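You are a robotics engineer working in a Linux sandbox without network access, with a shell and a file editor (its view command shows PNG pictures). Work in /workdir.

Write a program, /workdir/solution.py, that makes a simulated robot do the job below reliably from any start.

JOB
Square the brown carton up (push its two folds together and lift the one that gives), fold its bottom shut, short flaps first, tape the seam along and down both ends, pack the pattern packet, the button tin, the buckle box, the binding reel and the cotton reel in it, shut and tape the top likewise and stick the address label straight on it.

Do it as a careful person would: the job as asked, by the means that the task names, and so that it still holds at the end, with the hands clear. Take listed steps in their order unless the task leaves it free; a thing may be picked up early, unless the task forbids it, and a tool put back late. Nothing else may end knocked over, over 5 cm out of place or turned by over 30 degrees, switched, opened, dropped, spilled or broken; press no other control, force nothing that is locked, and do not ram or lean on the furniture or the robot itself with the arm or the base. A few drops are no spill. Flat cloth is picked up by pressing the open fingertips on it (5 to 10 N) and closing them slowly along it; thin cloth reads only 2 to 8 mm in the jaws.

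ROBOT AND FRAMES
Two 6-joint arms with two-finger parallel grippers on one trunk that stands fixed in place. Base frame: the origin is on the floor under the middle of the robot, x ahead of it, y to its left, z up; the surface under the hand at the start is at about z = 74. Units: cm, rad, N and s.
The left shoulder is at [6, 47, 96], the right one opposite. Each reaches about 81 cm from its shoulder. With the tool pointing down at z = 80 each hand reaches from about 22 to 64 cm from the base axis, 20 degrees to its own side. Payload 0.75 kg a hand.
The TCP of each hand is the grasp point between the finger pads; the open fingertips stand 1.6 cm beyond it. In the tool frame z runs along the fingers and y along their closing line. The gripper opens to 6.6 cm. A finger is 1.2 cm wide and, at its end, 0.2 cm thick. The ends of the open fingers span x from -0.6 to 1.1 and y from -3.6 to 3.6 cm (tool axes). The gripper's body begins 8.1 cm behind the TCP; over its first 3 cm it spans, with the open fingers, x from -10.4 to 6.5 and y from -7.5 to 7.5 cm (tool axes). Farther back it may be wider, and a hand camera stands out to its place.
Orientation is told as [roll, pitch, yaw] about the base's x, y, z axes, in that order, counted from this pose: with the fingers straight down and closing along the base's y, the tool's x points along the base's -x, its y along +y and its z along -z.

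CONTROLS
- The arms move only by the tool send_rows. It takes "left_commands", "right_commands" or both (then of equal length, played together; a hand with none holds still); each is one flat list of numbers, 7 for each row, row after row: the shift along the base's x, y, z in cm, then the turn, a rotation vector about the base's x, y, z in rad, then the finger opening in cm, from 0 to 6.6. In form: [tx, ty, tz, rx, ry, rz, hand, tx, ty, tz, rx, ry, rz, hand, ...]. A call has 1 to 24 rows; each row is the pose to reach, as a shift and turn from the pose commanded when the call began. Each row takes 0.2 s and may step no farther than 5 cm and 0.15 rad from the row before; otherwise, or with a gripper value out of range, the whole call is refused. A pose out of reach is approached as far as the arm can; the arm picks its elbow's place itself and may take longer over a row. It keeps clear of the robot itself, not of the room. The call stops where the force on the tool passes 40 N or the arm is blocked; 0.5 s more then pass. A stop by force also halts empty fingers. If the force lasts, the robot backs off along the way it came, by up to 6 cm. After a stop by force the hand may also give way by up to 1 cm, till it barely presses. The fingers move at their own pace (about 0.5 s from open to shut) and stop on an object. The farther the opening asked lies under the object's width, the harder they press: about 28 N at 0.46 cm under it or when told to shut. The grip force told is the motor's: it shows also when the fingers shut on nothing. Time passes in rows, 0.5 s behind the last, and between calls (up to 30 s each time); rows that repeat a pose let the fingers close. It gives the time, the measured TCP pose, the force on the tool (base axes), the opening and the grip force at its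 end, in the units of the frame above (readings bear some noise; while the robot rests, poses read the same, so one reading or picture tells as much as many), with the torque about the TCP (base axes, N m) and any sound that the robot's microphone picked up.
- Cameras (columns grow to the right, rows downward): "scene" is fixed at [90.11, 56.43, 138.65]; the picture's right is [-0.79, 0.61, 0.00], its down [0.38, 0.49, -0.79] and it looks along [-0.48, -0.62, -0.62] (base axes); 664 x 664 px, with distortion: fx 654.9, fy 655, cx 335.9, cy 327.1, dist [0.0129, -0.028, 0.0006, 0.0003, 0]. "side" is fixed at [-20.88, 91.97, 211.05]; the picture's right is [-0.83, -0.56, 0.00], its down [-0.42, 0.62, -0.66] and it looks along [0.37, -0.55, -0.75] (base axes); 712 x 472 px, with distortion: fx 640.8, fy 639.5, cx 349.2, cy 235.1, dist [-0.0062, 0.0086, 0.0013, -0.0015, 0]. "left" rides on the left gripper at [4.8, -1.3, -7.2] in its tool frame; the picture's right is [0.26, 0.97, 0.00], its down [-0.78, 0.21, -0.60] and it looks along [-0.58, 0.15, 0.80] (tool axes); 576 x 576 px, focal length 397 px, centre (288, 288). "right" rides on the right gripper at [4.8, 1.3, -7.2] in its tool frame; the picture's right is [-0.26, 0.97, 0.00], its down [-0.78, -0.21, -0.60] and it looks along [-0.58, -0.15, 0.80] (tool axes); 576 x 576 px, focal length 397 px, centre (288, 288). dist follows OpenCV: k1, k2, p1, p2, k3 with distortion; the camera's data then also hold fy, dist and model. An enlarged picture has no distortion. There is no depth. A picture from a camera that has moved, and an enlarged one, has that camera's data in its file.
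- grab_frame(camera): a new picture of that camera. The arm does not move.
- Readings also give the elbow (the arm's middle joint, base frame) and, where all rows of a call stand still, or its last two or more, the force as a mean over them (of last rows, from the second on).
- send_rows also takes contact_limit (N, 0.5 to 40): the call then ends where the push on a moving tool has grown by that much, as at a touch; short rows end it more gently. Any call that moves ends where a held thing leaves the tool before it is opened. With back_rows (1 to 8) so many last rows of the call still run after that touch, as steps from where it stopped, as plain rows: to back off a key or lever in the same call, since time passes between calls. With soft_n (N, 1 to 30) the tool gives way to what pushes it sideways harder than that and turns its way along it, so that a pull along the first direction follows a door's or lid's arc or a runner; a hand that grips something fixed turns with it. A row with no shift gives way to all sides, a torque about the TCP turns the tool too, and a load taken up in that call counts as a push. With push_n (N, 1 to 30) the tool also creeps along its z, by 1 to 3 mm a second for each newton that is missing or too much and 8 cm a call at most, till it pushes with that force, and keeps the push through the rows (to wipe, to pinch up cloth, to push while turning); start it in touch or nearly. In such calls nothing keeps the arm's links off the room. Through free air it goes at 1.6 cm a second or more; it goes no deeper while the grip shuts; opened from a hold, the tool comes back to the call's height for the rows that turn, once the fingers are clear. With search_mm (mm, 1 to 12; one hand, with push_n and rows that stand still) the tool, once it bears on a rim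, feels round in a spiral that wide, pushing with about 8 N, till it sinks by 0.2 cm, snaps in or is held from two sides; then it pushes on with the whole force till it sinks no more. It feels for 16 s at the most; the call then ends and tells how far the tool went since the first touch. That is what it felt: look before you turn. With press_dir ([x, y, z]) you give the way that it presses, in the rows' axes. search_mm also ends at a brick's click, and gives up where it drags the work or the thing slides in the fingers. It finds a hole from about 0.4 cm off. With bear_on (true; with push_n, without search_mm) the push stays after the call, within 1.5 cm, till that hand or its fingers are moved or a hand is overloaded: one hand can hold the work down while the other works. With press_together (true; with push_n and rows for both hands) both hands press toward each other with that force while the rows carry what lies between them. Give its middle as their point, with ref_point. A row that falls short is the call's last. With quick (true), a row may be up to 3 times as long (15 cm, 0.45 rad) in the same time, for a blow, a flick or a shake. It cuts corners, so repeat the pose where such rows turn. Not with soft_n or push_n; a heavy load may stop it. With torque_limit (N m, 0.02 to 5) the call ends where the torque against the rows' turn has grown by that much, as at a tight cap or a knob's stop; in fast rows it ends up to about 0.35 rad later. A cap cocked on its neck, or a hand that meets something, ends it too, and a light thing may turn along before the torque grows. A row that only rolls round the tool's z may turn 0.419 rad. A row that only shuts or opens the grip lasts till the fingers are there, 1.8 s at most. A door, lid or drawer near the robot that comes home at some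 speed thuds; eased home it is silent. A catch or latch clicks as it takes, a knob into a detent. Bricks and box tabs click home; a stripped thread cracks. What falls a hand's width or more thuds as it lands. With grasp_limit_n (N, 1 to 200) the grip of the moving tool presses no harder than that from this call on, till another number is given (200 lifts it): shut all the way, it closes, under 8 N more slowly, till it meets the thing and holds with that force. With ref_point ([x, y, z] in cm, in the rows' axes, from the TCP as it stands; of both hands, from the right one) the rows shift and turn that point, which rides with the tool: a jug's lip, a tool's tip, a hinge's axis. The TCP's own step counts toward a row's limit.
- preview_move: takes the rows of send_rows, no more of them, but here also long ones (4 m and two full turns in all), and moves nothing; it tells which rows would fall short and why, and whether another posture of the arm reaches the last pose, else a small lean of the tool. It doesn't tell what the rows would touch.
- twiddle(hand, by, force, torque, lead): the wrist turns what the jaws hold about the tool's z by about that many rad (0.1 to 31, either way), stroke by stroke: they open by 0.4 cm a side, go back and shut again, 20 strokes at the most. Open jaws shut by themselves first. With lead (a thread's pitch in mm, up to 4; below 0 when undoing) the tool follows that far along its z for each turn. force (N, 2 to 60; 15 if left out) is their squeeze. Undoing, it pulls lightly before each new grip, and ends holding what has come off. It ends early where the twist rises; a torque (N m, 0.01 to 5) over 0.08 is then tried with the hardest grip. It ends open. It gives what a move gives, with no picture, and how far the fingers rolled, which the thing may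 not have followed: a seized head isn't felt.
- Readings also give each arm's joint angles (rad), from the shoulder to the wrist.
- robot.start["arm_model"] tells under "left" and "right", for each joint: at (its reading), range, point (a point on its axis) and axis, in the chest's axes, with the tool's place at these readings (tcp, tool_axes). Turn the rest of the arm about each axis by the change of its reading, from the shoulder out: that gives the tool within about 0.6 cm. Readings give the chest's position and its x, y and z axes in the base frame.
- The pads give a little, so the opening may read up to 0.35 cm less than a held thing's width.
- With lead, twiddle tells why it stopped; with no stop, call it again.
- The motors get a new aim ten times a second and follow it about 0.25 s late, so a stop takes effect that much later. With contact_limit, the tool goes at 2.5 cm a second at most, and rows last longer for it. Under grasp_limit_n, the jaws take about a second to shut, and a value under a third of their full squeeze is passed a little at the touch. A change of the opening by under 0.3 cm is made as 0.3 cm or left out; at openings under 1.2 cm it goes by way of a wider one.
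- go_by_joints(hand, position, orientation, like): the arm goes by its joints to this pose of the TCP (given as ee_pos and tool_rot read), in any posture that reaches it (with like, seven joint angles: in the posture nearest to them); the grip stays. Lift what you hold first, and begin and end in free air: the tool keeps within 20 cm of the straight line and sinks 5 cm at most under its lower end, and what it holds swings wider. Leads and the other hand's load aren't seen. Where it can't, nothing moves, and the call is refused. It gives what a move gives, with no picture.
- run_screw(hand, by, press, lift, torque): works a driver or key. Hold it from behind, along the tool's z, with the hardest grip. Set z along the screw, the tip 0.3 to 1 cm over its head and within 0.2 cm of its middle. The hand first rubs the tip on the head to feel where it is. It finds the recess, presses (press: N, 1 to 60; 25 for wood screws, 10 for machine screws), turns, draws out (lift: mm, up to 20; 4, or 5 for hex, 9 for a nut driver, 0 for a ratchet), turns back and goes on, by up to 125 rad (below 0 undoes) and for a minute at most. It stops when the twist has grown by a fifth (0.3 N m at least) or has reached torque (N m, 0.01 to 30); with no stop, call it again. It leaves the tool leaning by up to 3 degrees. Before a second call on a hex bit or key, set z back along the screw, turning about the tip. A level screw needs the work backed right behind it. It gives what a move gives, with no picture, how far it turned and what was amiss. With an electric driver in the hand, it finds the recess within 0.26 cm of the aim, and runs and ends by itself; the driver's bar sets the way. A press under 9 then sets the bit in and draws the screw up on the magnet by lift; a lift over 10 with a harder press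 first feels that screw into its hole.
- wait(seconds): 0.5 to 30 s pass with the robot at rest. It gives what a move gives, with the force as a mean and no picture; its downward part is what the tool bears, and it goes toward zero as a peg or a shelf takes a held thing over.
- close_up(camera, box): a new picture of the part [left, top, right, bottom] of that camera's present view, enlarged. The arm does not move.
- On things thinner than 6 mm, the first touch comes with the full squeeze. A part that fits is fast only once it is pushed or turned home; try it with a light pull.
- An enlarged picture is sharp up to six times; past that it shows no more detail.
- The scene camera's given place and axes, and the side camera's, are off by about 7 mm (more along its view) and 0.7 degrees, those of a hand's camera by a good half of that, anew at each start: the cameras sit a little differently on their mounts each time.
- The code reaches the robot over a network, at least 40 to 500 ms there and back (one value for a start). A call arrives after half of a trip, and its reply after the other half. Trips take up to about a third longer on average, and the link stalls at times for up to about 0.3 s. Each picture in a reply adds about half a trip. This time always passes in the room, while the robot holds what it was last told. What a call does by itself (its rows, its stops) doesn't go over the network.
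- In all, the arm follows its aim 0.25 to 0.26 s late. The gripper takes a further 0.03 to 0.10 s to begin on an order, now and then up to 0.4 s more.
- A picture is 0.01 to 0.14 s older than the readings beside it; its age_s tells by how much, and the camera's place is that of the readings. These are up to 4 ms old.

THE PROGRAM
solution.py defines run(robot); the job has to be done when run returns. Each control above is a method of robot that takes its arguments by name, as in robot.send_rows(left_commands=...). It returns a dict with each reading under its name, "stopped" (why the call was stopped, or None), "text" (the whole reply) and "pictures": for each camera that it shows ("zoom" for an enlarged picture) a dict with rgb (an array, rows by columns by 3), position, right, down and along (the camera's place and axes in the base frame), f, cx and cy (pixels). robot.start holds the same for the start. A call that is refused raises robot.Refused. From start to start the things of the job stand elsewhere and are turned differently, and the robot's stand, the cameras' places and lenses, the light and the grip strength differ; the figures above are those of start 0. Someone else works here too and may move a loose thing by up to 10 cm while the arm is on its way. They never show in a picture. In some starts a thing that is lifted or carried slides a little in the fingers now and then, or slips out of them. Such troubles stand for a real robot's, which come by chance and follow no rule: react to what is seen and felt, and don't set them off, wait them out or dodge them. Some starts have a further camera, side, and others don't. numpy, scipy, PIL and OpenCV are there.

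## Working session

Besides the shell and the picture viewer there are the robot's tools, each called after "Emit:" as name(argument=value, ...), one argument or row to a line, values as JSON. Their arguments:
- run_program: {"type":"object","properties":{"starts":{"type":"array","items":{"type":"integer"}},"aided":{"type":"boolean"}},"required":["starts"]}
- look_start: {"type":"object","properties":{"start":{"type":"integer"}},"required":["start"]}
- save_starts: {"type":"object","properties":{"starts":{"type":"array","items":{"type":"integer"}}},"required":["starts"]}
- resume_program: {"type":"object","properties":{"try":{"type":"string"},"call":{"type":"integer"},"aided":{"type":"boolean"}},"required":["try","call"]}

Start 0 reads:
time: 0.0
left_ee_pos: [36.35, 20.65, 100.14]
left_tool_rot: [0.016, 0.016, -0.002]
left_wrist_force: [0.6, -0.1, -0.9]
left_ft_torque: [-0.03, 0.02, 0.01]
left_finger_gap: 6.59
left_finger_force: 0.1
left_joint angles: [0.716, 0.171, 0.0, 1.55, 0.0, 1.445, 0.712]
left_elbow: [14.32, 39.8, 124.61]
right_ee_pos: [33.26, -11.71, 99.42]
right_tool_rot: [-0.018, 0.014, 0.005]
right_wrist_force: [0.8, 0.6, -0.1]
right_ft_torque: [0.04, 0.01, -0.01]
right_finger_gap: 6.59
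right_finger_force: 0.0
right_joint angles: [0.913, 0.325, 0.0, 1.351, 0.002, 1.489, 0.908]
right_elbow: [15.29, -34.88, 122.52]
chest position: [-0.01, -0.01, 95.99]
chest axes: [[1.0, 0.0, 0.0], [0.0, 1.0, 0.0], [0.0, 0.0, 1.0]]
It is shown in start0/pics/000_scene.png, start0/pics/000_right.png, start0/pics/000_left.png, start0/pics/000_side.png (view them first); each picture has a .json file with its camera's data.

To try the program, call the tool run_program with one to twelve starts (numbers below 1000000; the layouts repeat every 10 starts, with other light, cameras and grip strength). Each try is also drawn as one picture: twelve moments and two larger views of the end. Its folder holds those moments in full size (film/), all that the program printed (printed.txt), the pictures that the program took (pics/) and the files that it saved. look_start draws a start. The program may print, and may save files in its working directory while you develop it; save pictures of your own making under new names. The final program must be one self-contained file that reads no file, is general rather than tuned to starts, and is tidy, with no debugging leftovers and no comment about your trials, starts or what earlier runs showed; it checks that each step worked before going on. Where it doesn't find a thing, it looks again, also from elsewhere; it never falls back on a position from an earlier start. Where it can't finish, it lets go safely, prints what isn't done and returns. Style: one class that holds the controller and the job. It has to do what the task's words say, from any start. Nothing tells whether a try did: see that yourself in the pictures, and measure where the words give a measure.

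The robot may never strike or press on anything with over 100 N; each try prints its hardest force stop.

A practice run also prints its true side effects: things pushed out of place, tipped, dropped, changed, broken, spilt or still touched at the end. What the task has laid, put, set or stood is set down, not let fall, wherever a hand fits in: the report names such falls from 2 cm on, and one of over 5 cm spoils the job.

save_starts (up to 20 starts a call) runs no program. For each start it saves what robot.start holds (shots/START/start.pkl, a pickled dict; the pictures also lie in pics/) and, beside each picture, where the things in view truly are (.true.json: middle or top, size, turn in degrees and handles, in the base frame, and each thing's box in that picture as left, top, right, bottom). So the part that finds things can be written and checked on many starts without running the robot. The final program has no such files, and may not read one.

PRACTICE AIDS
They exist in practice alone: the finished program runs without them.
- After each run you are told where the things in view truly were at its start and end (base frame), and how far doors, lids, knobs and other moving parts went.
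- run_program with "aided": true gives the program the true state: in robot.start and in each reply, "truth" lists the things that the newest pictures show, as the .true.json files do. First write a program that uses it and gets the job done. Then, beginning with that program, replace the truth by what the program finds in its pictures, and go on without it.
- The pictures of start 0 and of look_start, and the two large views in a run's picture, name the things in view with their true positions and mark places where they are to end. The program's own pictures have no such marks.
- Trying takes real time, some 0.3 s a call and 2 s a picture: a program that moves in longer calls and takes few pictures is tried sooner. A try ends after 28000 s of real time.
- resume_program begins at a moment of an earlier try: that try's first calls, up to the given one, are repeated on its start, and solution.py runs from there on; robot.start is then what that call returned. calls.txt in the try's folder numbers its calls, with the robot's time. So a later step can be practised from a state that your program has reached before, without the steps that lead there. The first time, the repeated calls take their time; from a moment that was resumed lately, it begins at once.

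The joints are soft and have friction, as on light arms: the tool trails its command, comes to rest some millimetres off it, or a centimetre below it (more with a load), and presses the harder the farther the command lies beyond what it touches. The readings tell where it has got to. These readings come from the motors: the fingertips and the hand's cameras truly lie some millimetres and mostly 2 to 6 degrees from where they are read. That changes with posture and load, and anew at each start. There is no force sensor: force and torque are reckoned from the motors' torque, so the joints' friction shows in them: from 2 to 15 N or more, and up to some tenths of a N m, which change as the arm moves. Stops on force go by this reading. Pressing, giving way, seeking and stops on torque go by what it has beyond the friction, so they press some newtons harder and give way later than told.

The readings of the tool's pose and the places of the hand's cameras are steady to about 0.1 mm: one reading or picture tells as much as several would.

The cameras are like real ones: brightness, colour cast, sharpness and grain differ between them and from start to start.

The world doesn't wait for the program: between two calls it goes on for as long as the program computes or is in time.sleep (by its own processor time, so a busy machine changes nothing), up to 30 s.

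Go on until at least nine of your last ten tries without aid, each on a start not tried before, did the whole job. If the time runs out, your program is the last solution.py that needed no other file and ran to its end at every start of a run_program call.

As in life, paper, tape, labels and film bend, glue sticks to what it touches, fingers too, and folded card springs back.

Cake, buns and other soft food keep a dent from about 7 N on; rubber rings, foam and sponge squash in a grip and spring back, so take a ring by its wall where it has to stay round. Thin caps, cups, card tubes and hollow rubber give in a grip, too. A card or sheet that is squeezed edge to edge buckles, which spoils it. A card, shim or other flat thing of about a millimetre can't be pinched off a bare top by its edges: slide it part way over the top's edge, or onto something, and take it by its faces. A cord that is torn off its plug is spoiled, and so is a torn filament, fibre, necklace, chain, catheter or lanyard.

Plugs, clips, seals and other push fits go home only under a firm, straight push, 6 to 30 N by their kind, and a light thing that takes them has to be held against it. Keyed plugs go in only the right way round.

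```bash
cd /workdir; ls -laR . | head -50; nproc; free -g; python3 -V; python3 -c "import cv2, numpy, scipy; print(cv2.__version__, numpy.__version__, scipy.__version__)"
```

```text
.:
total 16
drwxr-xr-x  4 agent agent 4096 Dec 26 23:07 .
drwxr-xr-x 22 root  root  4096 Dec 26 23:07 ..
drwxr-xr-x  2 agent agent 4096 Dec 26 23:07 pics
drwxr-xr-x  3 agent agent 4096 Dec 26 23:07 start0

./pics:
total 8
drwxr-xr-x 2 agent agent 4096 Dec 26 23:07 .
drwxr-xr-x 4 agent agent 4096 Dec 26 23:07 ..

./start0:
total 12
drwxr-xr-x 3 agent agent 4096 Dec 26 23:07 .
drwxr-xr-x 4 agent agent 4096 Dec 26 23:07 ..
drwxr-xr-x 2 agent agent 4096 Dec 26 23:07 pics

./start0/pics:
total 1988
drwxr-xr-x 2 agent agent   4096 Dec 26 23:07 .
drwxr-xr-x 3 agent agent   4096 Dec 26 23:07 ..
-rw-r--r-- 1 agent agent    191 Jan  1  1970 000_left.json
-rw-r--r-- 1 agent agent 460232 Jan  1  1970 000_left.png
-rw-r--r-- 1 agent agent    196 Jan  1  1970 000_right.json
-rw-r--r-- 1 agent agent 483003 Jan  1  1970 000_right.png
-rw-r--r-- 1 agent agent    272 Jan  1  1970 000_scene.json
-rw-r--r-- 1 agent agent 572699 Jan  1  1970 000_scene.png
-rw-r--r-- 1 agent agent    276 Jan  1  1970 000_side.json
-rw-r--r-- 1 agent agent 490228 Jan  1  1970 000_side.png
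2
               total        used        free      shared  buff/cache   available
Mem:               3           0           3           0           0           3
Swap:              0           0           0
Python 3.13.15
4.12.0 2.3.5 1.16.1
```

View /workdir/start0/pics/000_scene.png

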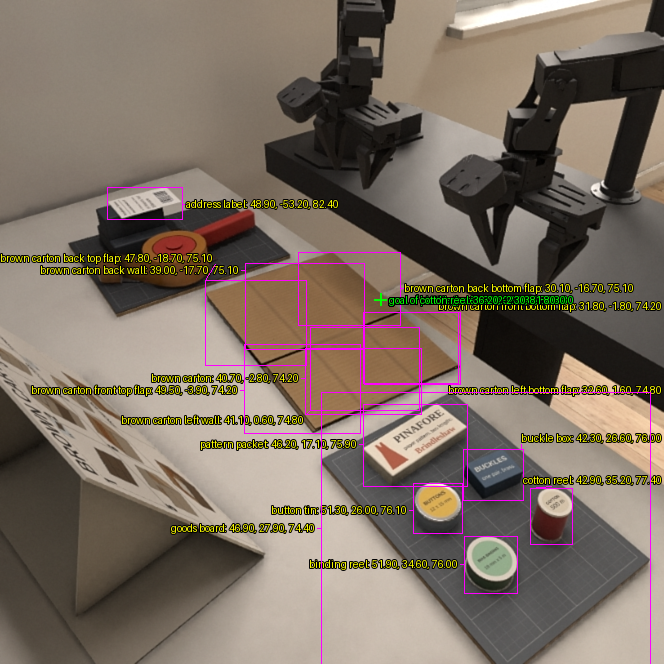

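View /workdir/start0/pics/000_right.png

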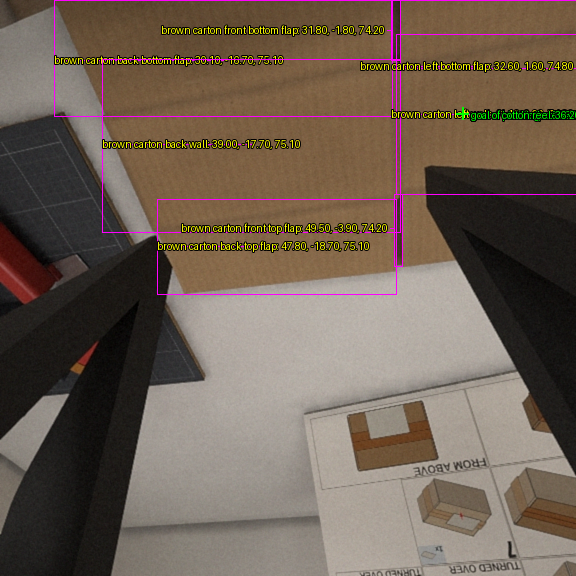

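View /workdir/start0/pics/000_left.png

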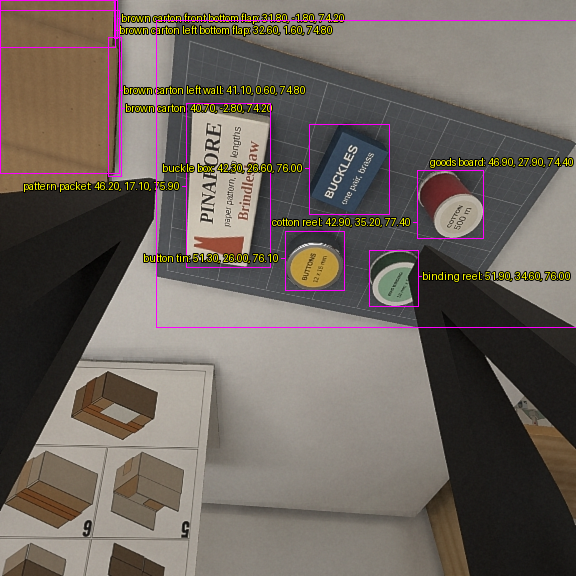

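View /workdir/start0/pics/000_side.png

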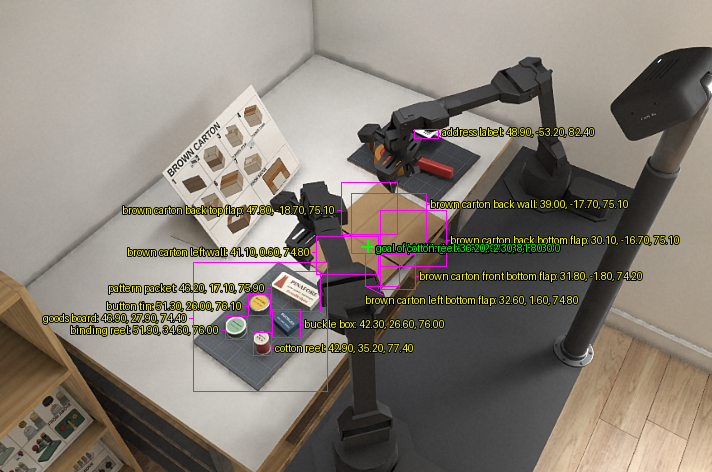

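Emit:
save_starts(
  starts=[0,1,2,3,4,5,6,7,8,9],
)

```text
shots/0: start.pkl, pics/000_scene.true.json, pics/000_right.true.json, pics/000_left.true.json, pics/000_side.true.json
shots/1: start.pkl, pics/000_scene.true.json, pics/000_right.true.json, pics/000_left.true.json, pics/000_side.true.json
shots/2: start.pkl, pics/000_scene.true.json, pics/000_right.true.json, pics/000_left.true.json, pics/000_side.true.json
shots/3: start.pkl, pics/000_scene.true.json, pics/000_right.true.json, pics/000_left.true.json, pics/000_side.true.json
shots/4: start.pkl, pics/000_scene.true.json, pics/000_right.true.json, pics/000_left.true.json, pics/000_side.true.json
shots/5: start.pkl, pics/000_scene.true.json, pics/000_right.true.json, pics/000_left.true.json, pics/000_side.true.json
shots/6: start.pkl, pics/000_scene.true.json, pics/000_right.true.json, pics/000_left.true.json, pics/000_side.true.json
shots/7: start.pkl, pics/000_scene.true.json, pics/000_right.true.json, pics/000_left.true.json, pics/000_side.true.json
shots/8: start.pkl, pics/000_scene.true.json, pics/000_right.true.json, pics/000_left.true.json, pics/000_side.true.json
shots/9: start.pkl, pics/000_scene.true.json, pics/000_right.true.json, pics/000_left.true.json, pics/000_side.true.json
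```

```bash
cd /workdir; cat start0/pics/*.json; ls -R shots | head -40
```

```text
{"position": [31.6, 19.34, 107.31], "right": [-0.254, 0.967, 0.0178], "down": [0.7857, 0.1955, 0.5868], "along": [0.564, 0.1631, -0.8096], "f": 396.6, "cx": 288.0, "cy": 288.0, "age_s": 0.02}{"position": [28.53, -10.33, 106.72], "right": [0.2511, 0.9677, -0.0218], "down": [0.7854, -0.1906, 0.5889], "along": [0.5657, -0.165, -0.808], "f": 396.6, "cx": 288.0, "cy": 288.0, "age_s": 0.02}{"position": [90.11, 56.43, 138.65], "right": [-0.7907, 0.6122, 0.0], "down": [0.3782, 0.4885, -0.7864], "along": [-0.4814, -0.6218, -0.6178], "f": 654.9, "cx": 335.9, "cy": 327.1, "fy": 655.0, "dist": [0.0129, -0.028, 0.0006, 0.0003, 0], "model": "radial", "age_s": 0.11}{"position": [-20.88, 91.97, 211.05], "right": [-0.8309, -0.5564, 0.0], "down": [-0.4174, 0.6233, -0.6613], "along": [0.368, -0.5495, -0.7501], "f": 640.8, "cx": 349.2, "cy": 235.1, "fy": 639.5, "dist": [-0.0062, 0.0086, 0.0013, -0.0015, 0], "model": "radial", "age_s": 0.118}shots:
0
1
2
3
4
5
6
7
8
9

shots/0:
pics
start.pkl

shots/0/pics:
000_left.json
000_left.png
000_left.true.json
000_right.json
000_right.png
000_right.true.json
000_scene.json
000_scene.png
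000_scene.true.json
000_side.json
000_side.png
000_side.true.json

shots/1:
pics
start.pkl

shots/1/pics:
000_left.json
000_left.png
000_left.true.json
000_right.json
000_right.png
```

```bash
cd /workdir; python3 -c "
import json,pickle
d=json.load(open('shots/0/pics/000_scene.true.json'))
for t in (d if isinstance(d,list) else d.items()): print(t)
s=pickle.load(open('shots/0/start.pkl','rb'))
for k,v in s.items():
    if k=='pictures':
        for c,p in v.items(): print(c,{a:(b.shape if hasattr(b,'shape') and b.ndim==3 else b) for a,b in p.items()})
    else: print(k,v)
"
```

```text
('time_s', 0.0)
('things', [{'name': 'brown carton', 'centre': [40.7, -2.8, 74.2], 'size': [22.0, 10.1, 0.4], 'yaw': -97.0, 'tilt': 0, 'foot_top_z': [74.0, 74.3], 'box': [305, 348, 421, 414]}, {'name': 'pattern packet', 'centre': [46.2, 17.1, 75.9], 'size': [13.0, 5.6, 2.0], 'yaw': -180.0, 'tilt': 0, 'foot_top_z': [74.9, 76.9], 'box': [363, 404, 467, 486]}, {'name': 'brown carton inside', 'top': [36.2, -2.3, 81.8], 'size': [20.8, 13.8], 'yaw': -97.0}, {'name': 'button tin', 'centre': [51.3, 26.0, 76.1], 'size': [5.4, 5.4, 2.4], 'yaw': 176.0, 'tilt': 0, 'foot_top_z': [74.9, 77.3], 'box': [413, 483, 462, 533]}, {'name': 'buckle box', 'centre': [42.3, 26.6, 76.0], 'size': [5.6, 4.0, 2.2], 'yaw': 168.0, 'tilt': 0, 'foot_top_z': [74.9, 77.1], 'box': [463, 449, 523, 500]}, {'name': 'binding reel', 'centre': [51.9, 34.6, 76.0], 'size': [5.2, 5.2, 2.2], 'yaw': 176.0, 'tilt': 0, 'foot_top_z': [74.9, 77.1], 'box': [464, 536, 517, 593]}, {'name': 'cotton reel', 'centre': [42.9, 35.2, 77.4], 'size': [3.6, 3.6, 5.0], 'yaw': 176.0, 'tilt': 0, 'foot_top_z': [74.9, 79.9], 'box': [530, 488, 572, 544]}, {'name': 'address label', 'centre': [48.9, -53.2, 82.4], 'size': [7.6, 11.4, 0.0], 'yaw': -94.0, 'tilt':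 0, 'foot_top_z': [82.3, 82.5], 'box': [107, 187, 182, 219]}, {'name': 'brown carton back bottom flap', 'centre': [30.1, -16.7, 75.1], 'handles': [[26.8, -19.9, 75.1]], 'moves': 'turns', 'axis': [-0.11, -0.99, 0.0], 'pivot': [33.9, -17.2, 75.1], 'now': 0.0, 'shut_open': [90.0, 0.0], 'box': [298, 252, 400, 325]}, {'name': 'brown carton back wall', 'centre': [39.0, -17.7, 75.1], 'moves': 'turns', 'axis': [-0.99, 0.11, 0.0], 'pivot': [37.7, -28.7, 74.9], 'now': 178.0, 'shut_open': [90.0, 0.0], 'box': [245, 263, 364, 349]}, {'name': 'brown carton front bottom flap', 'centre': [31.8, -1.8, 74.2], 'handles': [[29.3, 2.0, 74.2]], 'moves': 'turns', 'axis': [0.11, 0.99, 0.0], 'pivot': [35.6, -2.3, 74.2], 'now': 0.0, 'shut_open': [90.0, 0.0], 'box': [364, 312, 460, 384]}, {'name': 'brown carton left bottom flap', 'centre': [32.6, 1.6, 74.8], 'handles': [[29.4, -0.4, 74.9]], 'moves': 'turns', 'axis': [-0.11, -0.99, 0.03], 'pivot': [36.4, 1.2, 74.8], 'now': 0.0, 'shut_open': [90.0, 0.0], 'box': [363, 312, 458, 383]}, {'name': 'brown carton left wall', 'centre': [41.1, 0.6, 74.8], 'moves': 'turns', 'axis': [-0.99, 0.11, 0.0], 'pivot': [40.2, -6.8, 74.9], 'now': 2.0, 'shut_open': [90.0, 0.0], 'box': [310, 327, 419, 410]}, {'name': 'goods board', 'centre': [46.9, 27.9, 74.4], 'size': [22.0, 32.0, 0.9], 'yaw': 176.0, 'tilt': 0, 'foot_top_z': [74.0, 74.9], 'box': [321, 392, 650, 667]}, {'name': 'brown carton back top flap', 'centre': [47.8, -18.7, 75.1], 'handles': [[50.7, -19.1, 75.1]], 'moves': 'turns', 'axis': [0.11, 0.99, 0.0], 'pivot': [44.0, -18.3, 75.1], 'now': 0.0, 'shut_open': [90.0, 0.0], 'box': [205, 280, 306, 365]}, {'name': 'brown carton front top flap', 'centre': [49.5, -3.9, 74.2], 'handles': [[52.5, -4.2, 74.2]], 'moves': 'turns', 'axis': [-0.11, -0.99, 0.0], 'pivot': [45.7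, -3.4, 74.2], 'now': 0.0, 'shut_open': [90.0, 0.0], 'box': [244, 344, 360, 433]}])
stopped None
text time: 0.0
left_ee_pos: [36.35, 20.65, 100.14]
left_tool_rot: [0.016, 0.016, -0.002]
left_wrist_force: [0.6, -0.1, -0.9]
left_ft_torque: [-0.03, 0.02, 0.01]
left_finger_gap: 6.59
left_finger_force: 0.1
left_joint angles: [0.716, 0.171, 0.0, 1.55, 0.0, 1.445, 0.712]
left_elbow: [14.32, 39.8, 124.61]
right_ee_pos: [33.26, -11.71, 99.42]
right_tool_rot: [-0.018, 0.014, 0.005]
right_wrist_force: [0.8, 0.6, -0.1]
right_ft_torque: [0.04, 0.01, -0.01]
right_finger_gap: 6.59
right_finger_force: 0.0
right_joint angles: [0.913, 0.325, 0.0, 1.351, 0.002, 1.489, 0.908]
right_elbow: [15.29, -34.88, 122.52]
chest position: [-0.01, -0.01, 95.99]
chest axes: [[1.0, 0.0, 0.0], [0.0, 1.0, 0.0], [0.0, 0.0, 1.0]]
time 0.0
left_ee_pos [36.35, 20.65, 100.14]
left_tool_rot [0.016, 0.016, -0.002]
left_wrist_force [0.6, -0.1, -0.9]
left_ft_torque [-0.03, 0.02, 0.01]
left_finger_gap 6.59
left_finger_force 0.1
left_joint angles [0.716, 0.171, 0.0, 1.55, 0.0, 1.445, 0.712]
left_elbow [14.32, 39.8, 124.61]
right_ee_pos [33.26, -11.71, 99.42]
right_tool_rot [-0.018, 0.014, 0.005]
right_wrist_force [0.8, 0.6, -0.1]
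right_ft_torque [0.04, 0.01, -0.01]
right_finger_gap 6.59
right_finger_force 0.0
right_joint angles [0.913, 0.325, 0.0, 1.351, 0.002, 1.489, 0.908]
right_elbow [15.29, -34.88, 122.52]
chest position [-0.01, -0.01, 95.99]
chest axes [[1.0, 0.0, 0.0], [0.0, 1.0, 0.0], [0.0, 0.0, 1.0]]
scene {'position': array([ 90.11,  56.43, 138.65]), 'right': array([-0.7907,  0.6122,  0.    ]), 'down': array([ 0.3782,  0.4885, -0.7864]), 'along': array([-0.4814, -0.6218, -0.6178]), 'f': 654.9, 'cx': 335.9, 'cy': 327.1, 'fy': 655.0, 'dist': array([ 0.0129, -0.028 ,  0.0006,  0.0003,  0.    ]), 'model': 'radial', 'age_s': 0.11, 'rgb': (664, 664, 3)}
right {'position': array([ 28.53, -10.33, 106.72]), 'right': array([ 0.2511,  0.9677, -0.0218]), 'down': array([ 0.7854, -0.1906,  0.5889]), 'along': array([ 0.5657, -0.165 , -0.808 ]), 'f': 396.6, 'cx': 288.0, 'cy': 288.0, 'age_s': 0.02, 'rgb': (576, 576, 3)}
left {'position': array([ 31.6 ,  19.34, 107.31]), 'right': array([-0.254 ,  0.967 ,  0.0178]), 'down': array([0.7857, 0.1955, 0.5868]), 'along': array([ 0.564 ,  0.1631, -0.8096]), 'f': 396.6, 'cx': 288.0, 'cy': 288.0, 'age_s': 0.02, 'rgb': (576, 576, 3)}
side {'position': array([-20.88,  91.97, 211.05]), 'right': array([-0.8309, -0.5564,  0.    ]), 'down': array([-0.4174,  0.6233, -0.6613]), 'along': array([ 0.368 , -0.5495, -0.7501]), 'f': 640.8, 'cx': 349.2, 'cy': 235.1, 'fy': 639.5, 'dist': array([-0.0062,  0.0086,  0.0013, -0.0015,  0.    ]), 'model': 'radial', 'age_s': 0.118, 'rgb': (472, 712, 3)}
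arm_model {'left': {'at': [0.71524, 0.17069, 0.0, 1.54898, -0.00035, 1.44478, 0.71262], 'range': [[-3.05433, 3.05433], [-1.81514, 1.22173], [0.0, 0.0], [0.03491, 3.10669], [-3.05433, 3.05433], [-1.8326, 2.19911], [-3.05433, 3.05433]], 'point': [[6.0, 47.0, -4.8], [6.0, 47.0, 0.0], [6.0, 47.0, 0.0], [14.28, 39.81, 28.55], [29.21, 26.84, 25.59], [36.67, 20.36, 24.11], [36.5, 20.52, 13.63]], 'axis': [[0.0, 0.0, -1.0], [0.6558, 0.755, 0.0], [0.0, 0.0, 0.0], [0.6558, 0.755, 0.0], [-0.7466, 0.6485, 0.1483], [0.6558, 0.7549, 0.0004], [0.0169, -0.0152, 0.9997]], 'slides': [False, False, False, False, False, False, False], 'tcp': [36.34, 20.66, 4.14], 'tool_axes': [[-0.9999, 0.0017, 0.0162], [0.0019, 0.9999, 0.0152], [-0.0161, 0.0152, -0.9998]]}, 'right': {'at': [0.91281, 0.32533, 0.0, 1.35019, 0.00122, 1.48929, 0.90705], 'range': [[-3.05433, 3.05433], [-1.81514, 1.22173], [0.0, 0.0], [0.03491, 3.10669], [-3.05433, 3.05433], [-1.8326, 2.19911], [-3.05433, 3.05433]], 'point': [[6.0, -47.0, -4.81], [6.0, -47.0, 0.0], [6.0, -47.0, 0.0], [15.32, -34.95, 26.52], [27.48, -19.21, 24.43], [33.56, -11.34, 23.38], [33.4, -11.52, 12.91]], 'axis': [[0.0, 0.0, 1.0], [-0.7912, 0.6115, 0.0], [0.0, 0.0, 0.0], [-0.7912, 0.6115, 0.0], [0.6082, 0.7869, -0.1046], [-0.7912, 0.6116, 0.0013], [-0.0153, -0.0176, -0.9997]], 'slides': [False, False, False, False, False, False, False], 'tcp': [33.26, -11.69, 3.41], 'tool_axes': [[-0.9999, -0.0048, 0.0146], [-0.005, 0.9998, -0.0176], [-0.0145, -0.0176, -0.9997]]}}
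```

View /workdir/shots/0/pics/000_scene.png

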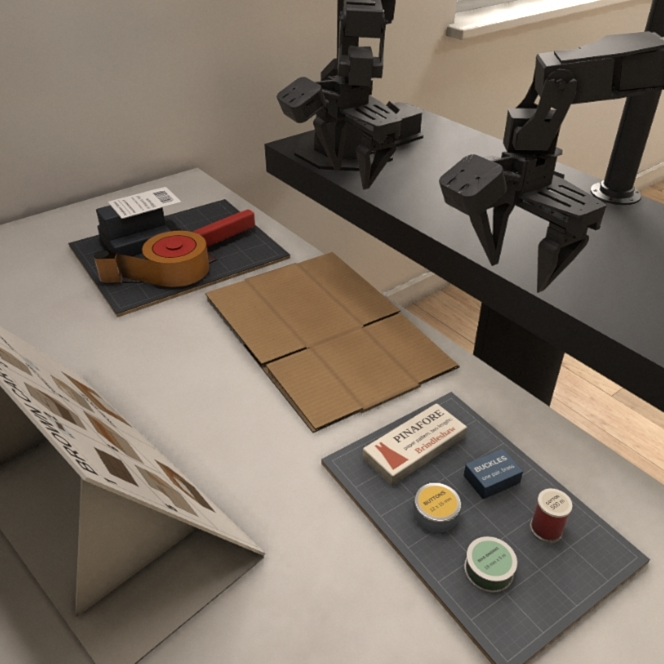

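```bash
cd /workdir; mkdir -p v; python3 -c "
from PIL import Image
import os,json
for name,rng in (('a',range(0,4)),('b',range(4,8)),('c',range(8,10))):
    im=Image.new('RGB',(1400,1400))
    for k,s in enumerate(rng):
        a=Image.open(f'shots/{s}/pics/000_scene.png'); print(s,a.size,os.listdir(f'shots/{s}/pics').__len__())
        a.thumbnail((700,700))
        im.paste(a,((k%2)*700,(k//2)*700))
    im.save(f'v/scenes_{name}.png')
for s in range(10):
    print('---',s, open(f'shots/{s}/pics/000_scene.json').read())
    seen={}
    for c in ('scene','side','left','right'):
        f=f'shots/{s}/pics/000_{c}.true.json'
        if os.path.exists(f):
            for t in json.load(open(f))['things']: seen[t['name']]=t
    for n,t in seen.items():
        if 'flap' in n and s>0: continue
        print('  ',n,{k:v for k,v in t.items() if k not in ('name','box','moves','shut_open','tilt')})
"
```

```text
0 (664, 664) 12
1 (664, 664) 12
2 (664, 664) 12
3 (664, 664) 12
4 (664, 664) 12
5 (664, 664) 12
6 (664, 664) 12
7 (664, 664) 12
8 (664, 664) 12
9 (664, 664) 12
--- 0 {"position": [90.11, 56.43, 138.65], "right": [-0.7907, 0.6122, 0.0], "down": [0.3782, 0.4885, -0.7864], "along": [-0.4814, -0.6218, -0.6178], "f": 654.9, "cx": 335.9, "cy": 327.1, "fy": 655.0, "dist": [0.0129, -0.028, 0.0006, 0.0003, 0], "model": "radial", "age_s": 0.11}
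   brown carton {'centre': [40.7, -2.8, 74.2], 'size': [22.0, 10.1, 0.4], 'yaw': -97.0, 'foot_top_z': [74.0, 74.3]}
   pattern packet {'centre': [46.2, 17.1, 75.9], 'size': [13.0, 5.6, 2.0], 'yaw': -180.0, 'foot_top_z': [74.9, 76.9]}
   brown carton inside {'top': [36.2, -2.3, 81.8], 'size': [20.8, 13.8], 'yaw': -97.0}
   button tin {'centre': [51.3, 26.0, 76.1], 'size': [5.4, 5.4, 2.4], 'yaw': 176.0, 'foot_top_z': [74.9, 77.3]}
   buckle box {'centre': [42.3, 26.6, 76.0], 'size': [5.6, 4.0, 2.2], 'yaw': 168.0, 'foot_top_z': [74.9, 77.1]}
   binding reel {'centre': [51.9, 34.6, 76.0], 'size': [5.2, 5.2, 2.2], 'yaw': 176.0, 'foot_top_z': [74.9, 77.1]}
   cotton reel {'centre': [42.9, 35.2, 77.4], 'size': [3.6, 3.6, 5.0], 'yaw': 176.0, 'foot_top_z': [74.9, 79.9]}
   address label {'centre': [48.9, -53.2, 82.4], 'size': [7.6, 11.4, 0.0], 'yaw': -94.0, 'foot_top_z': [82.3, 82.5]}
   brown carton back bottom flap {'centre': [30.1, -16.7, 75.1], 'handles': [[26.8, -19.9, 75.1]], 'axis': [-0.11, -0.99, 0.0], 'pivot': [33.9, -17.2, 75.1], 'now': 0.0}
   brown carton back wall {'centre': [39.0, -17.7, 75.1], 'axis': [-0.99, 0.11, 0.0], 'pivot': [37.7, -28.7, 74.9], 'now': 178.0}
   brown carton front bottom flap {'centre': [31.8, -1.8, 74.2], 'handles': [[29.3, 2.0, 74.2]], 'axis': [0.11, 0.99, 0.0], 'pivot': [35.6, -2.3, 74.2], 'now': 0.0}
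   brown carton left bottom flap {'centre': [32.6, 1.6, 74.8], 'handles': [[29.4, -0.4, 74.9]], 'axis': [-0.11, -0.99, 0.03], 'pivot': [36.4, 1.2, 74.8], 'now': 0.0}
   brown carton left wall {'centre': [41.1, 0.6, 74.8], 'axis': [-0.99, 0.11, 0.0], 'pivot': [40.2, -6.8, 74.9], 'now': 2.0}
   goods board {'centre': [46.9, 27.9, 74.4], 'size': [22.0, 32.0, 0.9], 'yaw': 176.0, 'foot_top_z': [74.0, 74.9]}
   brown carton back top flap {'centre': [47.8, -18.7, 75.1], 'handles': [[50.7, -19.1, 75.1]], 'axis': [0.11, 0.99, 0.0], 'pivot': [44.0, -18.3, 75.1], 'now': 0.0}
   brown carton front top flap {'centre': [49.5, -3.9, 74.2], 'handles': [[52.5, -4.2, 74.2]], 'axis': [-0.11, -0.99, 0.0], 'pivot': [45.7, -3.4, 74.2], 'now': 0.0}
--- 1 {"position": [11.21, 57.55, 162.81], "right": [-0.8463, -0.5327, 0.0], "down": [-0.4215, 0.6695, -0.6117], "along": [0.3258, -0.5176, -0.7911], "f": 753.2, "cx": 335.9, "cy": 327.1, "fy": 753.4, "dist": [0.0129, -0.028, 0.0006, 0.0003, 0], "model": "radial", "age_s": 0.053}
   pattern packet {'centre': [43.7, 30.0, 75.9], 'size': [13.0, 5.6, 2.0], 'yaw': 135.0, 'foot_top_z': [74.9, 76.9]}
   brown carton inside {'top': [40.3, 0.7, 81.8], 'size': [20.8, 13.8], 'yaw': -100.0}
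   button tin {'centre': [53.6, 32.7, 76.1], 'size': [5.4, 5.4, 2.4], 'yaw': 131.0, 'foot_top_z': [74.9, 77.3]}
   buckle box {'centre': [47.7, 39.5, 76.0], 'size': [5.6, 4.0, 2.2], 'yaw': 123.0, 'foot_top_z': [74.9, 77.1]}
   binding reel {'centre': [60.1, 38.3, 76.0], 'size': [5.2, 5.2, 2.2], 'yaw': 131.0, 'foot_top_z': [74.9, 77.1]}
   cotton reel {'centre': [54.2, 45.1, 77.4], 'size': [3.6, 3.6, 5.0], 'yaw': 131.0, 'foot_top_z': [74.9, 79.9]}
   address label {'centre': [51.3, -50.7, 82.4], 'size': [7.6, 11.4, 0.0], 'yaw': -91.0, 'foot_top_z': [82.3, 82.5]}
   goods board {'centre': [51.9, 37.1, 74.4], 'size': [22.0, 32.0, 0.9], 'yaw': 131.0, 'foot_top_z': [74.0, 74.9]}
   brown carton back wall {'centre': [42.1, -14.8, 75.1], 'axis': [-0.99, 0.17, 0.0], 'pivot': [40.2, -25.7, 74.9], 'now': 178.0}
   brown carton left wall {'centre': [45.3, 3.4, 74.8], 'axis': [-0.99, 0.17, 0.0], 'pivot': [44.0, -4.0, 74.9], 'now': 2.0}
--- 2 {"position": [-49.97, 72.8, 230.88], "right": [-0.5465, -0.8374, 0.0], "down": [-0.6603, 0.431, -0.615], "along": [0.515, -0.3361, -0.7885], "f": 896.1, "cx": 335.9, "cy": 327.1, "fy": 896.3, "dist": [0.0129, -0.028, 0.0006, 0.0003, 0], "model": "radial", "age_s": 0.078}
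   brown carton {'centre': [33.8, 10.3, 74.2], 'size': [22.0, 10.1, 0.4], 'yaw': -79.0, 'foot_top_z': [74.0, 74.3]}
   pattern packet {'centre': [55.6, 39.4, 75.9], 'size': [13.0, 5.6, 2.0], 'yaw': -146.0, 'foot_top_z': [74.9, 76.9]}
   brown carton inside {'top': [29.4, 9.4, 81.8], 'size': [20.8, 13.8], 'yaw': -79.0}
   button tin {'centre': [54.8, 49.6, 76.1], 'size': [5.4, 5.4, 2.4], 'yaw': -150.0, 'foot_top_z': [74.9, 77.3]}
   buckle box {'centre': [47.1, 45.0, 76.0], 'size': [5.6, 4.0, 2.2], 'yaw': -158.0, 'foot_top_z': [74.9, 77.1]}
   binding reel {'centre': [50.5, 57.0, 76.0], 'size': [5.2, 5.2, 2.2], 'yaw': -150.0, 'foot_top_z': [74.9, 77.1]}
   cotton reel {'centre': [42.7, 52.4, 77.4], 'size': [3.6, 3.6, 5.0], 'yaw': -150.0, 'foot_top_z': [74.9, 79.9]}
   address label {'centre': [42.4, -40.0, 82.4], 'size': [7.6, 11.4, 0.0], 'yaw': -95.0, 'foot_top_z': [82.3, 82.5]}
   brown carton back wall {'centre': [36.7, -4.4, 75.1], 'axis': [-0.98, -0.19, 0.0], 'pivot': [38.9, -15.2, 74.9], 'now': 178.0}
   brown carton left wall {'centre': [33.1, 13.7, 74.8], 'axis': [-0.98, -0.19, 0.0], 'pivot': [34.6, 6.3, 74.9], 'now': 2.0}
--- 3 {"position": [62.23, 69.48, 156.22], "right": [-0.954, 0.2997, 0.0], "down": [0.2392, 0.7614, -0.6026], "along": [-0.1806, -0.5749, -0.7981], "f": 663.6, "cx": 335.9, "cy": 327.1, "fy": 663.8, "dist": [0.0129, -0.028, 0.0006, 0.0003, 0], "model": "radial", "age_s": 0.033}
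   brown carton {'centre': [43.0, 3.5, 74.2], 'size': [22.0, 10.1, 0.4], 'yaw': -90.0, 'foot_top_z': [74.0, 74.3]}
   pattern packet {'centre': [67.8, 29.9, 75.9], 'size': [13.0, 5.6, 2.0], 'yaw': -129.0, 'foot_top_z': [74.9, 76.9]}
   brown carton inside {'top': [38.5, 3.5, 81.8], 'size': [20.8, 13.8], 'yaw': -90.0}
   button tin {'centre': [64.1, 39.5, 76.1], 'size': [5.4, 5.4, 2.4], 'yaw': -133.0, 'foot_top_z': [74.9, 77.3]}
   buckle box {'centre': [58.0, 32.9, 76.0], 'size': [5.6, 4.0, 2.2], 'yaw': -141.0, 'foot_top_z': [74.9, 77.1]}
   binding reel {'centre': [57.8, 45.4, 76.0], 'size': [5.2, 5.2, 2.2], 'yaw': -133.0, 'foot_top_z': [74.9, 77.1]}
   cotton reel {'centre': [51.7, 38.8, 77.4], 'size': [3.6, 3.6, 5.0], 'yaw': -133.0, 'foot_top_z': [74.9, 79.9]}
   address label {'centre': [47.5, -45.8, 82.4], 'size': [7.6, 11.4, 0.0], 'yaw': -90.0, 'foot_top_z': [82.3, 82.5]}
   brown carton back wall {'centre': [43.0, -11.5, 75.1], 'axis': [-1.0, 0.0, 0.0], 'pivot': [43.0, -22.5, 74.9], 'now': 178.0}
   brown carton left wall {'centre': [43.0, 7.0, 74.8], 'axis': [-1.0, 0.0, 0.0], 'pivot': [43.0, -0.5, 74.9], 'now': 2.0}
--- 4 {"position": [-12.04, -34.8, 164.57], "right": [0.5091, -0.8607, 0.0], "down": [-0.6442, -0.3811, -0.6632], "along": [0.5708, 0.3376, -0.7485], "f": 521.1, "cx": 335.9, "cy": 327.1, "fy": 521.2, "dist": [0.0129, -0.028, 0.0006, 0.0003, 0], "model": "radial", "age_s": 0.024}
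   brown carton {'centre': [42.8, 3.5, 74.2], 'size': [22.0, 10.1, 0.4], 'yaw': -68.0, 'foot_top_z': [74.0, 74.3]}
   pattern packet {'centre': [40.3, 42.8, 75.9], 'size': [13.0, 5.6, 2.0], 'yaw': 75.0, 'foot_top_z': [74.9, 76.9]}
   brown carton inside {'top': [38.7, 1.8, 81.8], 'size': [20.8, 13.8], 'yaw': -68.0}
   button tin {'centre': [47.6, 35.6, 76.1], 'size': [5.4, 5.4, 2.4], 'yaw': 71.0, 'foot_top_z': [74.9, 77.3]}
   buckle box {'centre': [50.5, 44.1, 76.0], 'size': [5.6, 4.0, 2.2], 'yaw': 63.0, 'foot_top_z': [74.9, 77.1]}
   binding reel {'centre': [55.7, 32.8, 76.0], 'size': [5.2, 5.2, 2.2], 'yaw': 71.0, 'foot_top_z': [74.9, 77.1]}
   cotton reel {'centre': [58.6, 41.3, 77.4], 'size': [3.6, 3.6, 5.0], 'yaw': 71.0, 'foot_top_z': [74.9, 79.9]}
   address label {'centre': [48.9, -46.9, 82.4], 'size': [7.6, 11.4, 0.0], 'yaw': -93.0, 'foot_top_z': [82.3, 82.5]}
   brown carton left wall {'centre': [41.5, 6.7, 74.8], 'axis': [-0.93, -0.37, 0.0], 'pivot': [44.3, -0.2, 74.9], 'now': 2.0}
   brown carton back wall {'centre': [48.4, -10.5, 75.1], 'axis': [-0.93, -0.37, 0.0], 'pivot': [52.4, -20.7, 74.9], 'now': 178.0}
--- 5 {"position": [77.84, 62.41, 159.39], "right": [-0.8238, 0.5669, 0.0], "down": [0.4677, 0.6796, -0.5652], "along": [-0.3204, -0.4656, -0.825], "f": 681.6, "cx": 335.9, "cy": 327.1, "fy": 681.8, "dist": [0.0129, -0.028, 0.0006, 0.0003, 0], "model": "radial", "age_s": 0.102}
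   brown carton {'centre': [37.2, 15.5, 74.2], 'size': [22.0, 10.1, 0.4], 'yaw': -90.0, 'foot_top_z': [74.0, 74.3]}
   pattern packet {'centre': [43.7, 44.4, 75.9], 'size': [13.0, 5.6, 2.0], 'yaw': 98.0, 'foot_top_z': [74.9, 76.9]}
   brown carton inside {'top': [32.7, 15.5, 81.8], 'size': [20.8, 13.8], 'yaw': -90.0}
   button tin {'centre': [53.2, 40.4, 76.1], 'size': [5.4, 5.4, 2.4], 'yaw': 94.0, 'foot_top_z': [74.9, 77.3]}
   buckle box {'centre': [52.6, 49.4, 76.0], 'size': [5.6, 4.0, 2.2], 'yaw': 86.0, 'foot_top_z': [74.9, 77.1]}
   binding reel {'centre': [61.7, 41.0, 76.0], 'size': [5.2, 5.2, 2.2], 'yaw': 94.0, 'foot_top_z': [74.9, 77.1]}
   cotton reel {'centre': [61.2, 50.0, 77.4], 'size': [3.6, 3.6, 5.0], 'yaw': 94.0, 'foot_top_z': [74.9, 79.9]}
   address label {'centre': [51.3, -39.7, 82.4], 'size': [7.6, 11.4, 0.0], 'yaw': -91.0, 'foot_top_z': [82.3, 82.5]}
   brown carton back wall {'centre': [37.1, 0.5, 75.1], 'axis': [-1.0, 0.01, 0.0], 'pivot': [37.0, -10.5, 74.9], 'now': 178.0}
   brown carton left wall {'centre': [37.2, 19.0, 74.8], 'axis': [-1.0, 0.01, 0.0], 'pivot': [37.2, 11.5, 74.9], 'now': 2.0}
   goods board {'centre': [54.5, 45.0, 74.4], 'size': [22.0, 32.0, 0.9], 'yaw': 94.0, 'foot_top_z': [74.0, 74.9]}
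--- 6 {"position": [-13.85, 82.02, 225.42], "right": [-0.7598, -0.6502, 0.0], "down": [-0.5356, 0.6259, -0.5669], "along": [0.3686, -0.4307, -0.8238], "f": 896.1, "cx": 335.9, "cy": 327.1, "fy": 896.3, "dist": [0.0129, -0.028, 0.0006, 0.0003, 0], "model": "radial", "age_s": 0.046}
   brown carton {'centre': [45.3, 10.4, 74.2], 'size': [22.0, 10.1, 0.4], 'yaw': -87.0, 'foot_top_z': [74.0, 74.3]}
   pattern packet {'centre': [59.3, 35.2, 75.9], 'size': [13.0, 5.6, 2.0], 'yaw': -84.0, 'foot_top_z': [74.9, 76.9]}
   brown carton inside {'top': [40.8, 10.2, 81.8], 'size': [20.8, 13.8], 'yaw': -87.0}
   button tin {'centre': [50.0, 39.4, 76.1], 'size': [5.4, 5.4, 2.4], 'yaw': -88.0, 'foot_top_z': [74.9, 77.3]}
   buckle box {'centre': [50.3, 30.4, 76.0], 'size': [5.6, 4.0, 2.2], 'yaw': -96.0, 'foot_top_z': [74.9, 77.1]}
   binding reel {'centre': [41.4, 39.1, 76.0], 'size': [5.2, 5.2, 2.2], 'yaw': -88.0, 'foot_top_z': [74.9, 77.1]}
   cotton reel {'centre': [41.7, 30.1, 77.4], 'size': [3.6, 3.6, 5.0], 'yaw': -88.0, 'foot_top_z': [74.9, 79.9]}
   address label {'centre': [54.8, -41.4, 82.4], 'size': [7.6, 11.4, 0.0], 'yaw': -86.0, 'foot_top_z': [82.3, 82.5]}
   brown carton back wall {'centre': [46.1, -4.6, 75.1], 'axis': [-1.0, -0.05, 0.0], 'pivot': [46.7, -15.6, 74.9], 'now': 178.0}
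   brown carton left wall {'centre': [45.1, 13.9, 74.8], 'axis': [-1.0, -0.05, 0.0], 'pivot': [45.5, 6.4, 74.9], 'now': 2.0}
   goods board {'centre': [48.5, 34.8, 74.4], 'size': [22.0, 32.0, 0.9], 'yaw': -88.0, 'foot_top_z': [74.0, 74.9]}
--- 7 {"position": [-39.23, 91.18, 221.44], "right": [-0.6983, -0.7158, 0.0], "down": [-0.5427, 0.5295, -0.652], "along": [0.4667, -0.4553, -0.7582], "f": 896.1, "cx": 335.9, "cy": 327.1, "fy": 896.3, "dist": [0.0129, -0.028, 0.0006, 0.0003, 0], "model": "radial", "age_s": 0.029}
   brown carton {'centre': [39.0, 0.1, 74.2], 'size': [22.0, 10.1, 0.4], 'yaw': -99.0, 'foot_top_z': [74.0, 74.3]}
   pattern packet {'centre': [54.8, 49.2, 75.9], 'size': [13.0, 5.6, 2.0], 'yaw': -7.0, 'foot_top_z': [74.9, 76.9]}
   brown carton inside {'top': [34.6, 0.8, 81.8], 'size': [20.8, 13.8], 'yaw': -99.0}
   button tin {'centre': [48.7, 41.0, 76.1], 'size': [5.4, 5.4, 2.4], 'yaw': -11.0, 'foot_top_z': [74.9, 77.3]}
   buckle box {'centre': [57.6, 39.4, 76.0], 'size': [5.6, 4.0, 2.2], 'yaw': -19.0, 'foot_top_z': [74.9, 77.1]}
   binding reel {'centre': [47.2, 32.6, 76.0], 'size': [5.2, 5.2, 2.2], 'yaw': -11.0, 'foot_top_z': [74.9, 77.1]}
   cotton reel {'centre': [56.0, 30.9, 77.4], 'size': [3.6, 3.6, 5.0], 'yaw': -11.0, 'foot_top_z': [74.9, 79.9]}
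   address label {'centre': [46.8, -48.1, 82.4], 'size': [7.6, 11.4, 0.0], 'yaw': -90.0, 'foot_top_z': [82.3, 82.5]}
   brown carton back wall {'centre': [36.7, -14.7, 75.1], 'axis': [-0.99, 0.15, 0.0], 'pivot': [35.0, -25.5, 74.9], 'now': 178.0}
   brown carton left wall {'centre': [39.5, 3.6, 74.8], 'axis': [-0.99, 0.15, 0.0], 'pivot': [38.4, -3.8, 74.9], 'now': 2.0}
   goods board {'centre': [52.9, 38.6, 74.4], 'size': [22.0, 32.0, 0.9], 'yaw': -11.0, 'foot_top_z': [74.0, 74.9]}
--- 8 {"position": [-4.42, 62.17, 197.04], "right": [-0.7306, -0.6828, 0.0], "down": [-0.585, 0.6261, -0.5155], "along": [0.352, -0.3767, -0.8569], "f": 896.1, "cx": 335.9, "cy": 327.1, "fy": 896.3, "dist": [0.0129, -0.028, 0.0006, 0.0003, 0], "model": "radial", "age_s": 0.053}
   brown carton {'centre': [38.6, 11.7, 74.2], 'size': [22.0, 10.1, 0.4], 'yaw': -83.0, 'foot_top_z': [74.0, 74.3]}
   pattern packet {'centre': [55.4, 38.2, 75.9], 'size': [13.0, 5.6, 2.0], 'yaw': -105.0, 'foot_top_z': [74.9, 76.9]}
   brown carton inside {'top': [34.1, 11.1, 81.8], 'size': [20.8, 13.8], 'yaw': -83.0}
   button tin {'centre': [48.2, 45.4, 76.1], 'size': [5.4, 5.4, 2.4], 'yaw': -109.0, 'foot_top_z': [74.9, 77.3]}
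   buckle box {'centre': [45.3, 36.9, 76.0], 'size': [5.6, 4.0, 2.2], 'yaw': -117.0, 'foot_top_z': [74.9, 77.1]}
   binding reel {'centre': [40.0, 48.2, 76.0], 'size': [5.2, 5.2, 2.2], 'yaw': -109.0, 'foot_top_z': [74.9, 77.1]}
   cotton reel {'centre': [37.1, 39.7, 77.4], 'size': [3.6, 3.6, 5.0], 'yaw': -109.0, 'foot_top_z': [74.9, 79.9]}
   address label {'centre': [47.0, -39.5, 82.4], 'size': [7.6, 11.4, 0.0], 'yaw': -89.0, 'foot_top_z': [82.3, 82.5]}
   brown carton back wall {'centre': [40.4, -3.2, 75.1], 'axis': [-0.99, -0.12, 0.0], 'pivot': [41.7, -14.1, 74.9], 'now': 178.0}
   brown carton left wall {'centre': [38.1, 15.1, 74.8], 'axis': [-0.99, -0.12, 0.0], 'pivot': [39.0, 7.7, 74.9], 'now': 2.0}
--- 9 {"position": [-78.12, 91.87, 175.45], "right": [-0.5933, -0.805, 0.0], "down": [-0.4027, 0.2968, -0.8659], "along": [0.697, -0.5137, -0.5003], "f": 896.1, "cx": 335.9, "cy": 327.1, "fy": 896.3, "dist": [0.0129, -0.028, 0.0006, 0.0003, 0], "model": "radial", "age_s": 0.036}
   brown carton {'centre': [39.8, -5.5, 74.2], 'size': [22.0, 10.1, 0.4], 'yaw': -107.0, 'foot_top_z': [74.0, 74.3]}
   pattern packet {'centre': [45.8, 26.0, 75.9], 'size': [13.0, 5.6, 2.0], 'yaw': 138.0, 'foot_top_z': [74.9, 76.9]}
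   brown carton inside {'top': [35.5, -4.3, 81.8], 'size': [20.8, 13.8], 'yaw': -107.0}
   button tin {'centre': [55.5, 29.1, 76.1], 'size': [5.4, 5.4, 2.4], 'yaw': 134.0, 'foot_top_z': [74.9, 77.3]}
   buckle box {'centre': [49.3, 35.6, 76.0], 'size': [5.6, 4.0, 2.2], 'yaw': 126.0, 'foot_top_z': [74.9, 77.1]}
   binding reel {'centre': [61.7, 35.1, 76.0], 'size': [5.2, 5.2, 2.2], 'yaw': 134.0, 'foot_top_z': [74.9, 77.1]}
   cotton reel {'centre': [55.5, 41.6, 77.4], 'size': [3.6, 3.6, 5.0], 'yaw': 134.0, 'foot_top_z': [74.9, 79.9]}
   address label {'centre': [46.0, -55.2, 82.4], 'size': [7.6, 11.4, 0.0], 'yaw': -91.0, 'foot_top_z': [82.3, 82.5]}
   goods board {'centre': [53.6, 33.5, 74.4], 'size': [22.0, 32.0, 0.9], 'yaw': 134.0, 'foot_top_z': [74.0, 74.9]}
   brown carton back wall {'centre': [35.5, -19.9, 75.1], 'axis': [-0.96, 0.29, 0.0], 'pivot': [32.3, -30.4, 74.9], 'now': 178.0}
   brown carton left wall {'centre': [40.8, -2.2, 74.8], 'axis': [-0.96, 0.29, 0.0], 'pivot': [38.6, -9.4, 74.9], 'now': 2.0}
```

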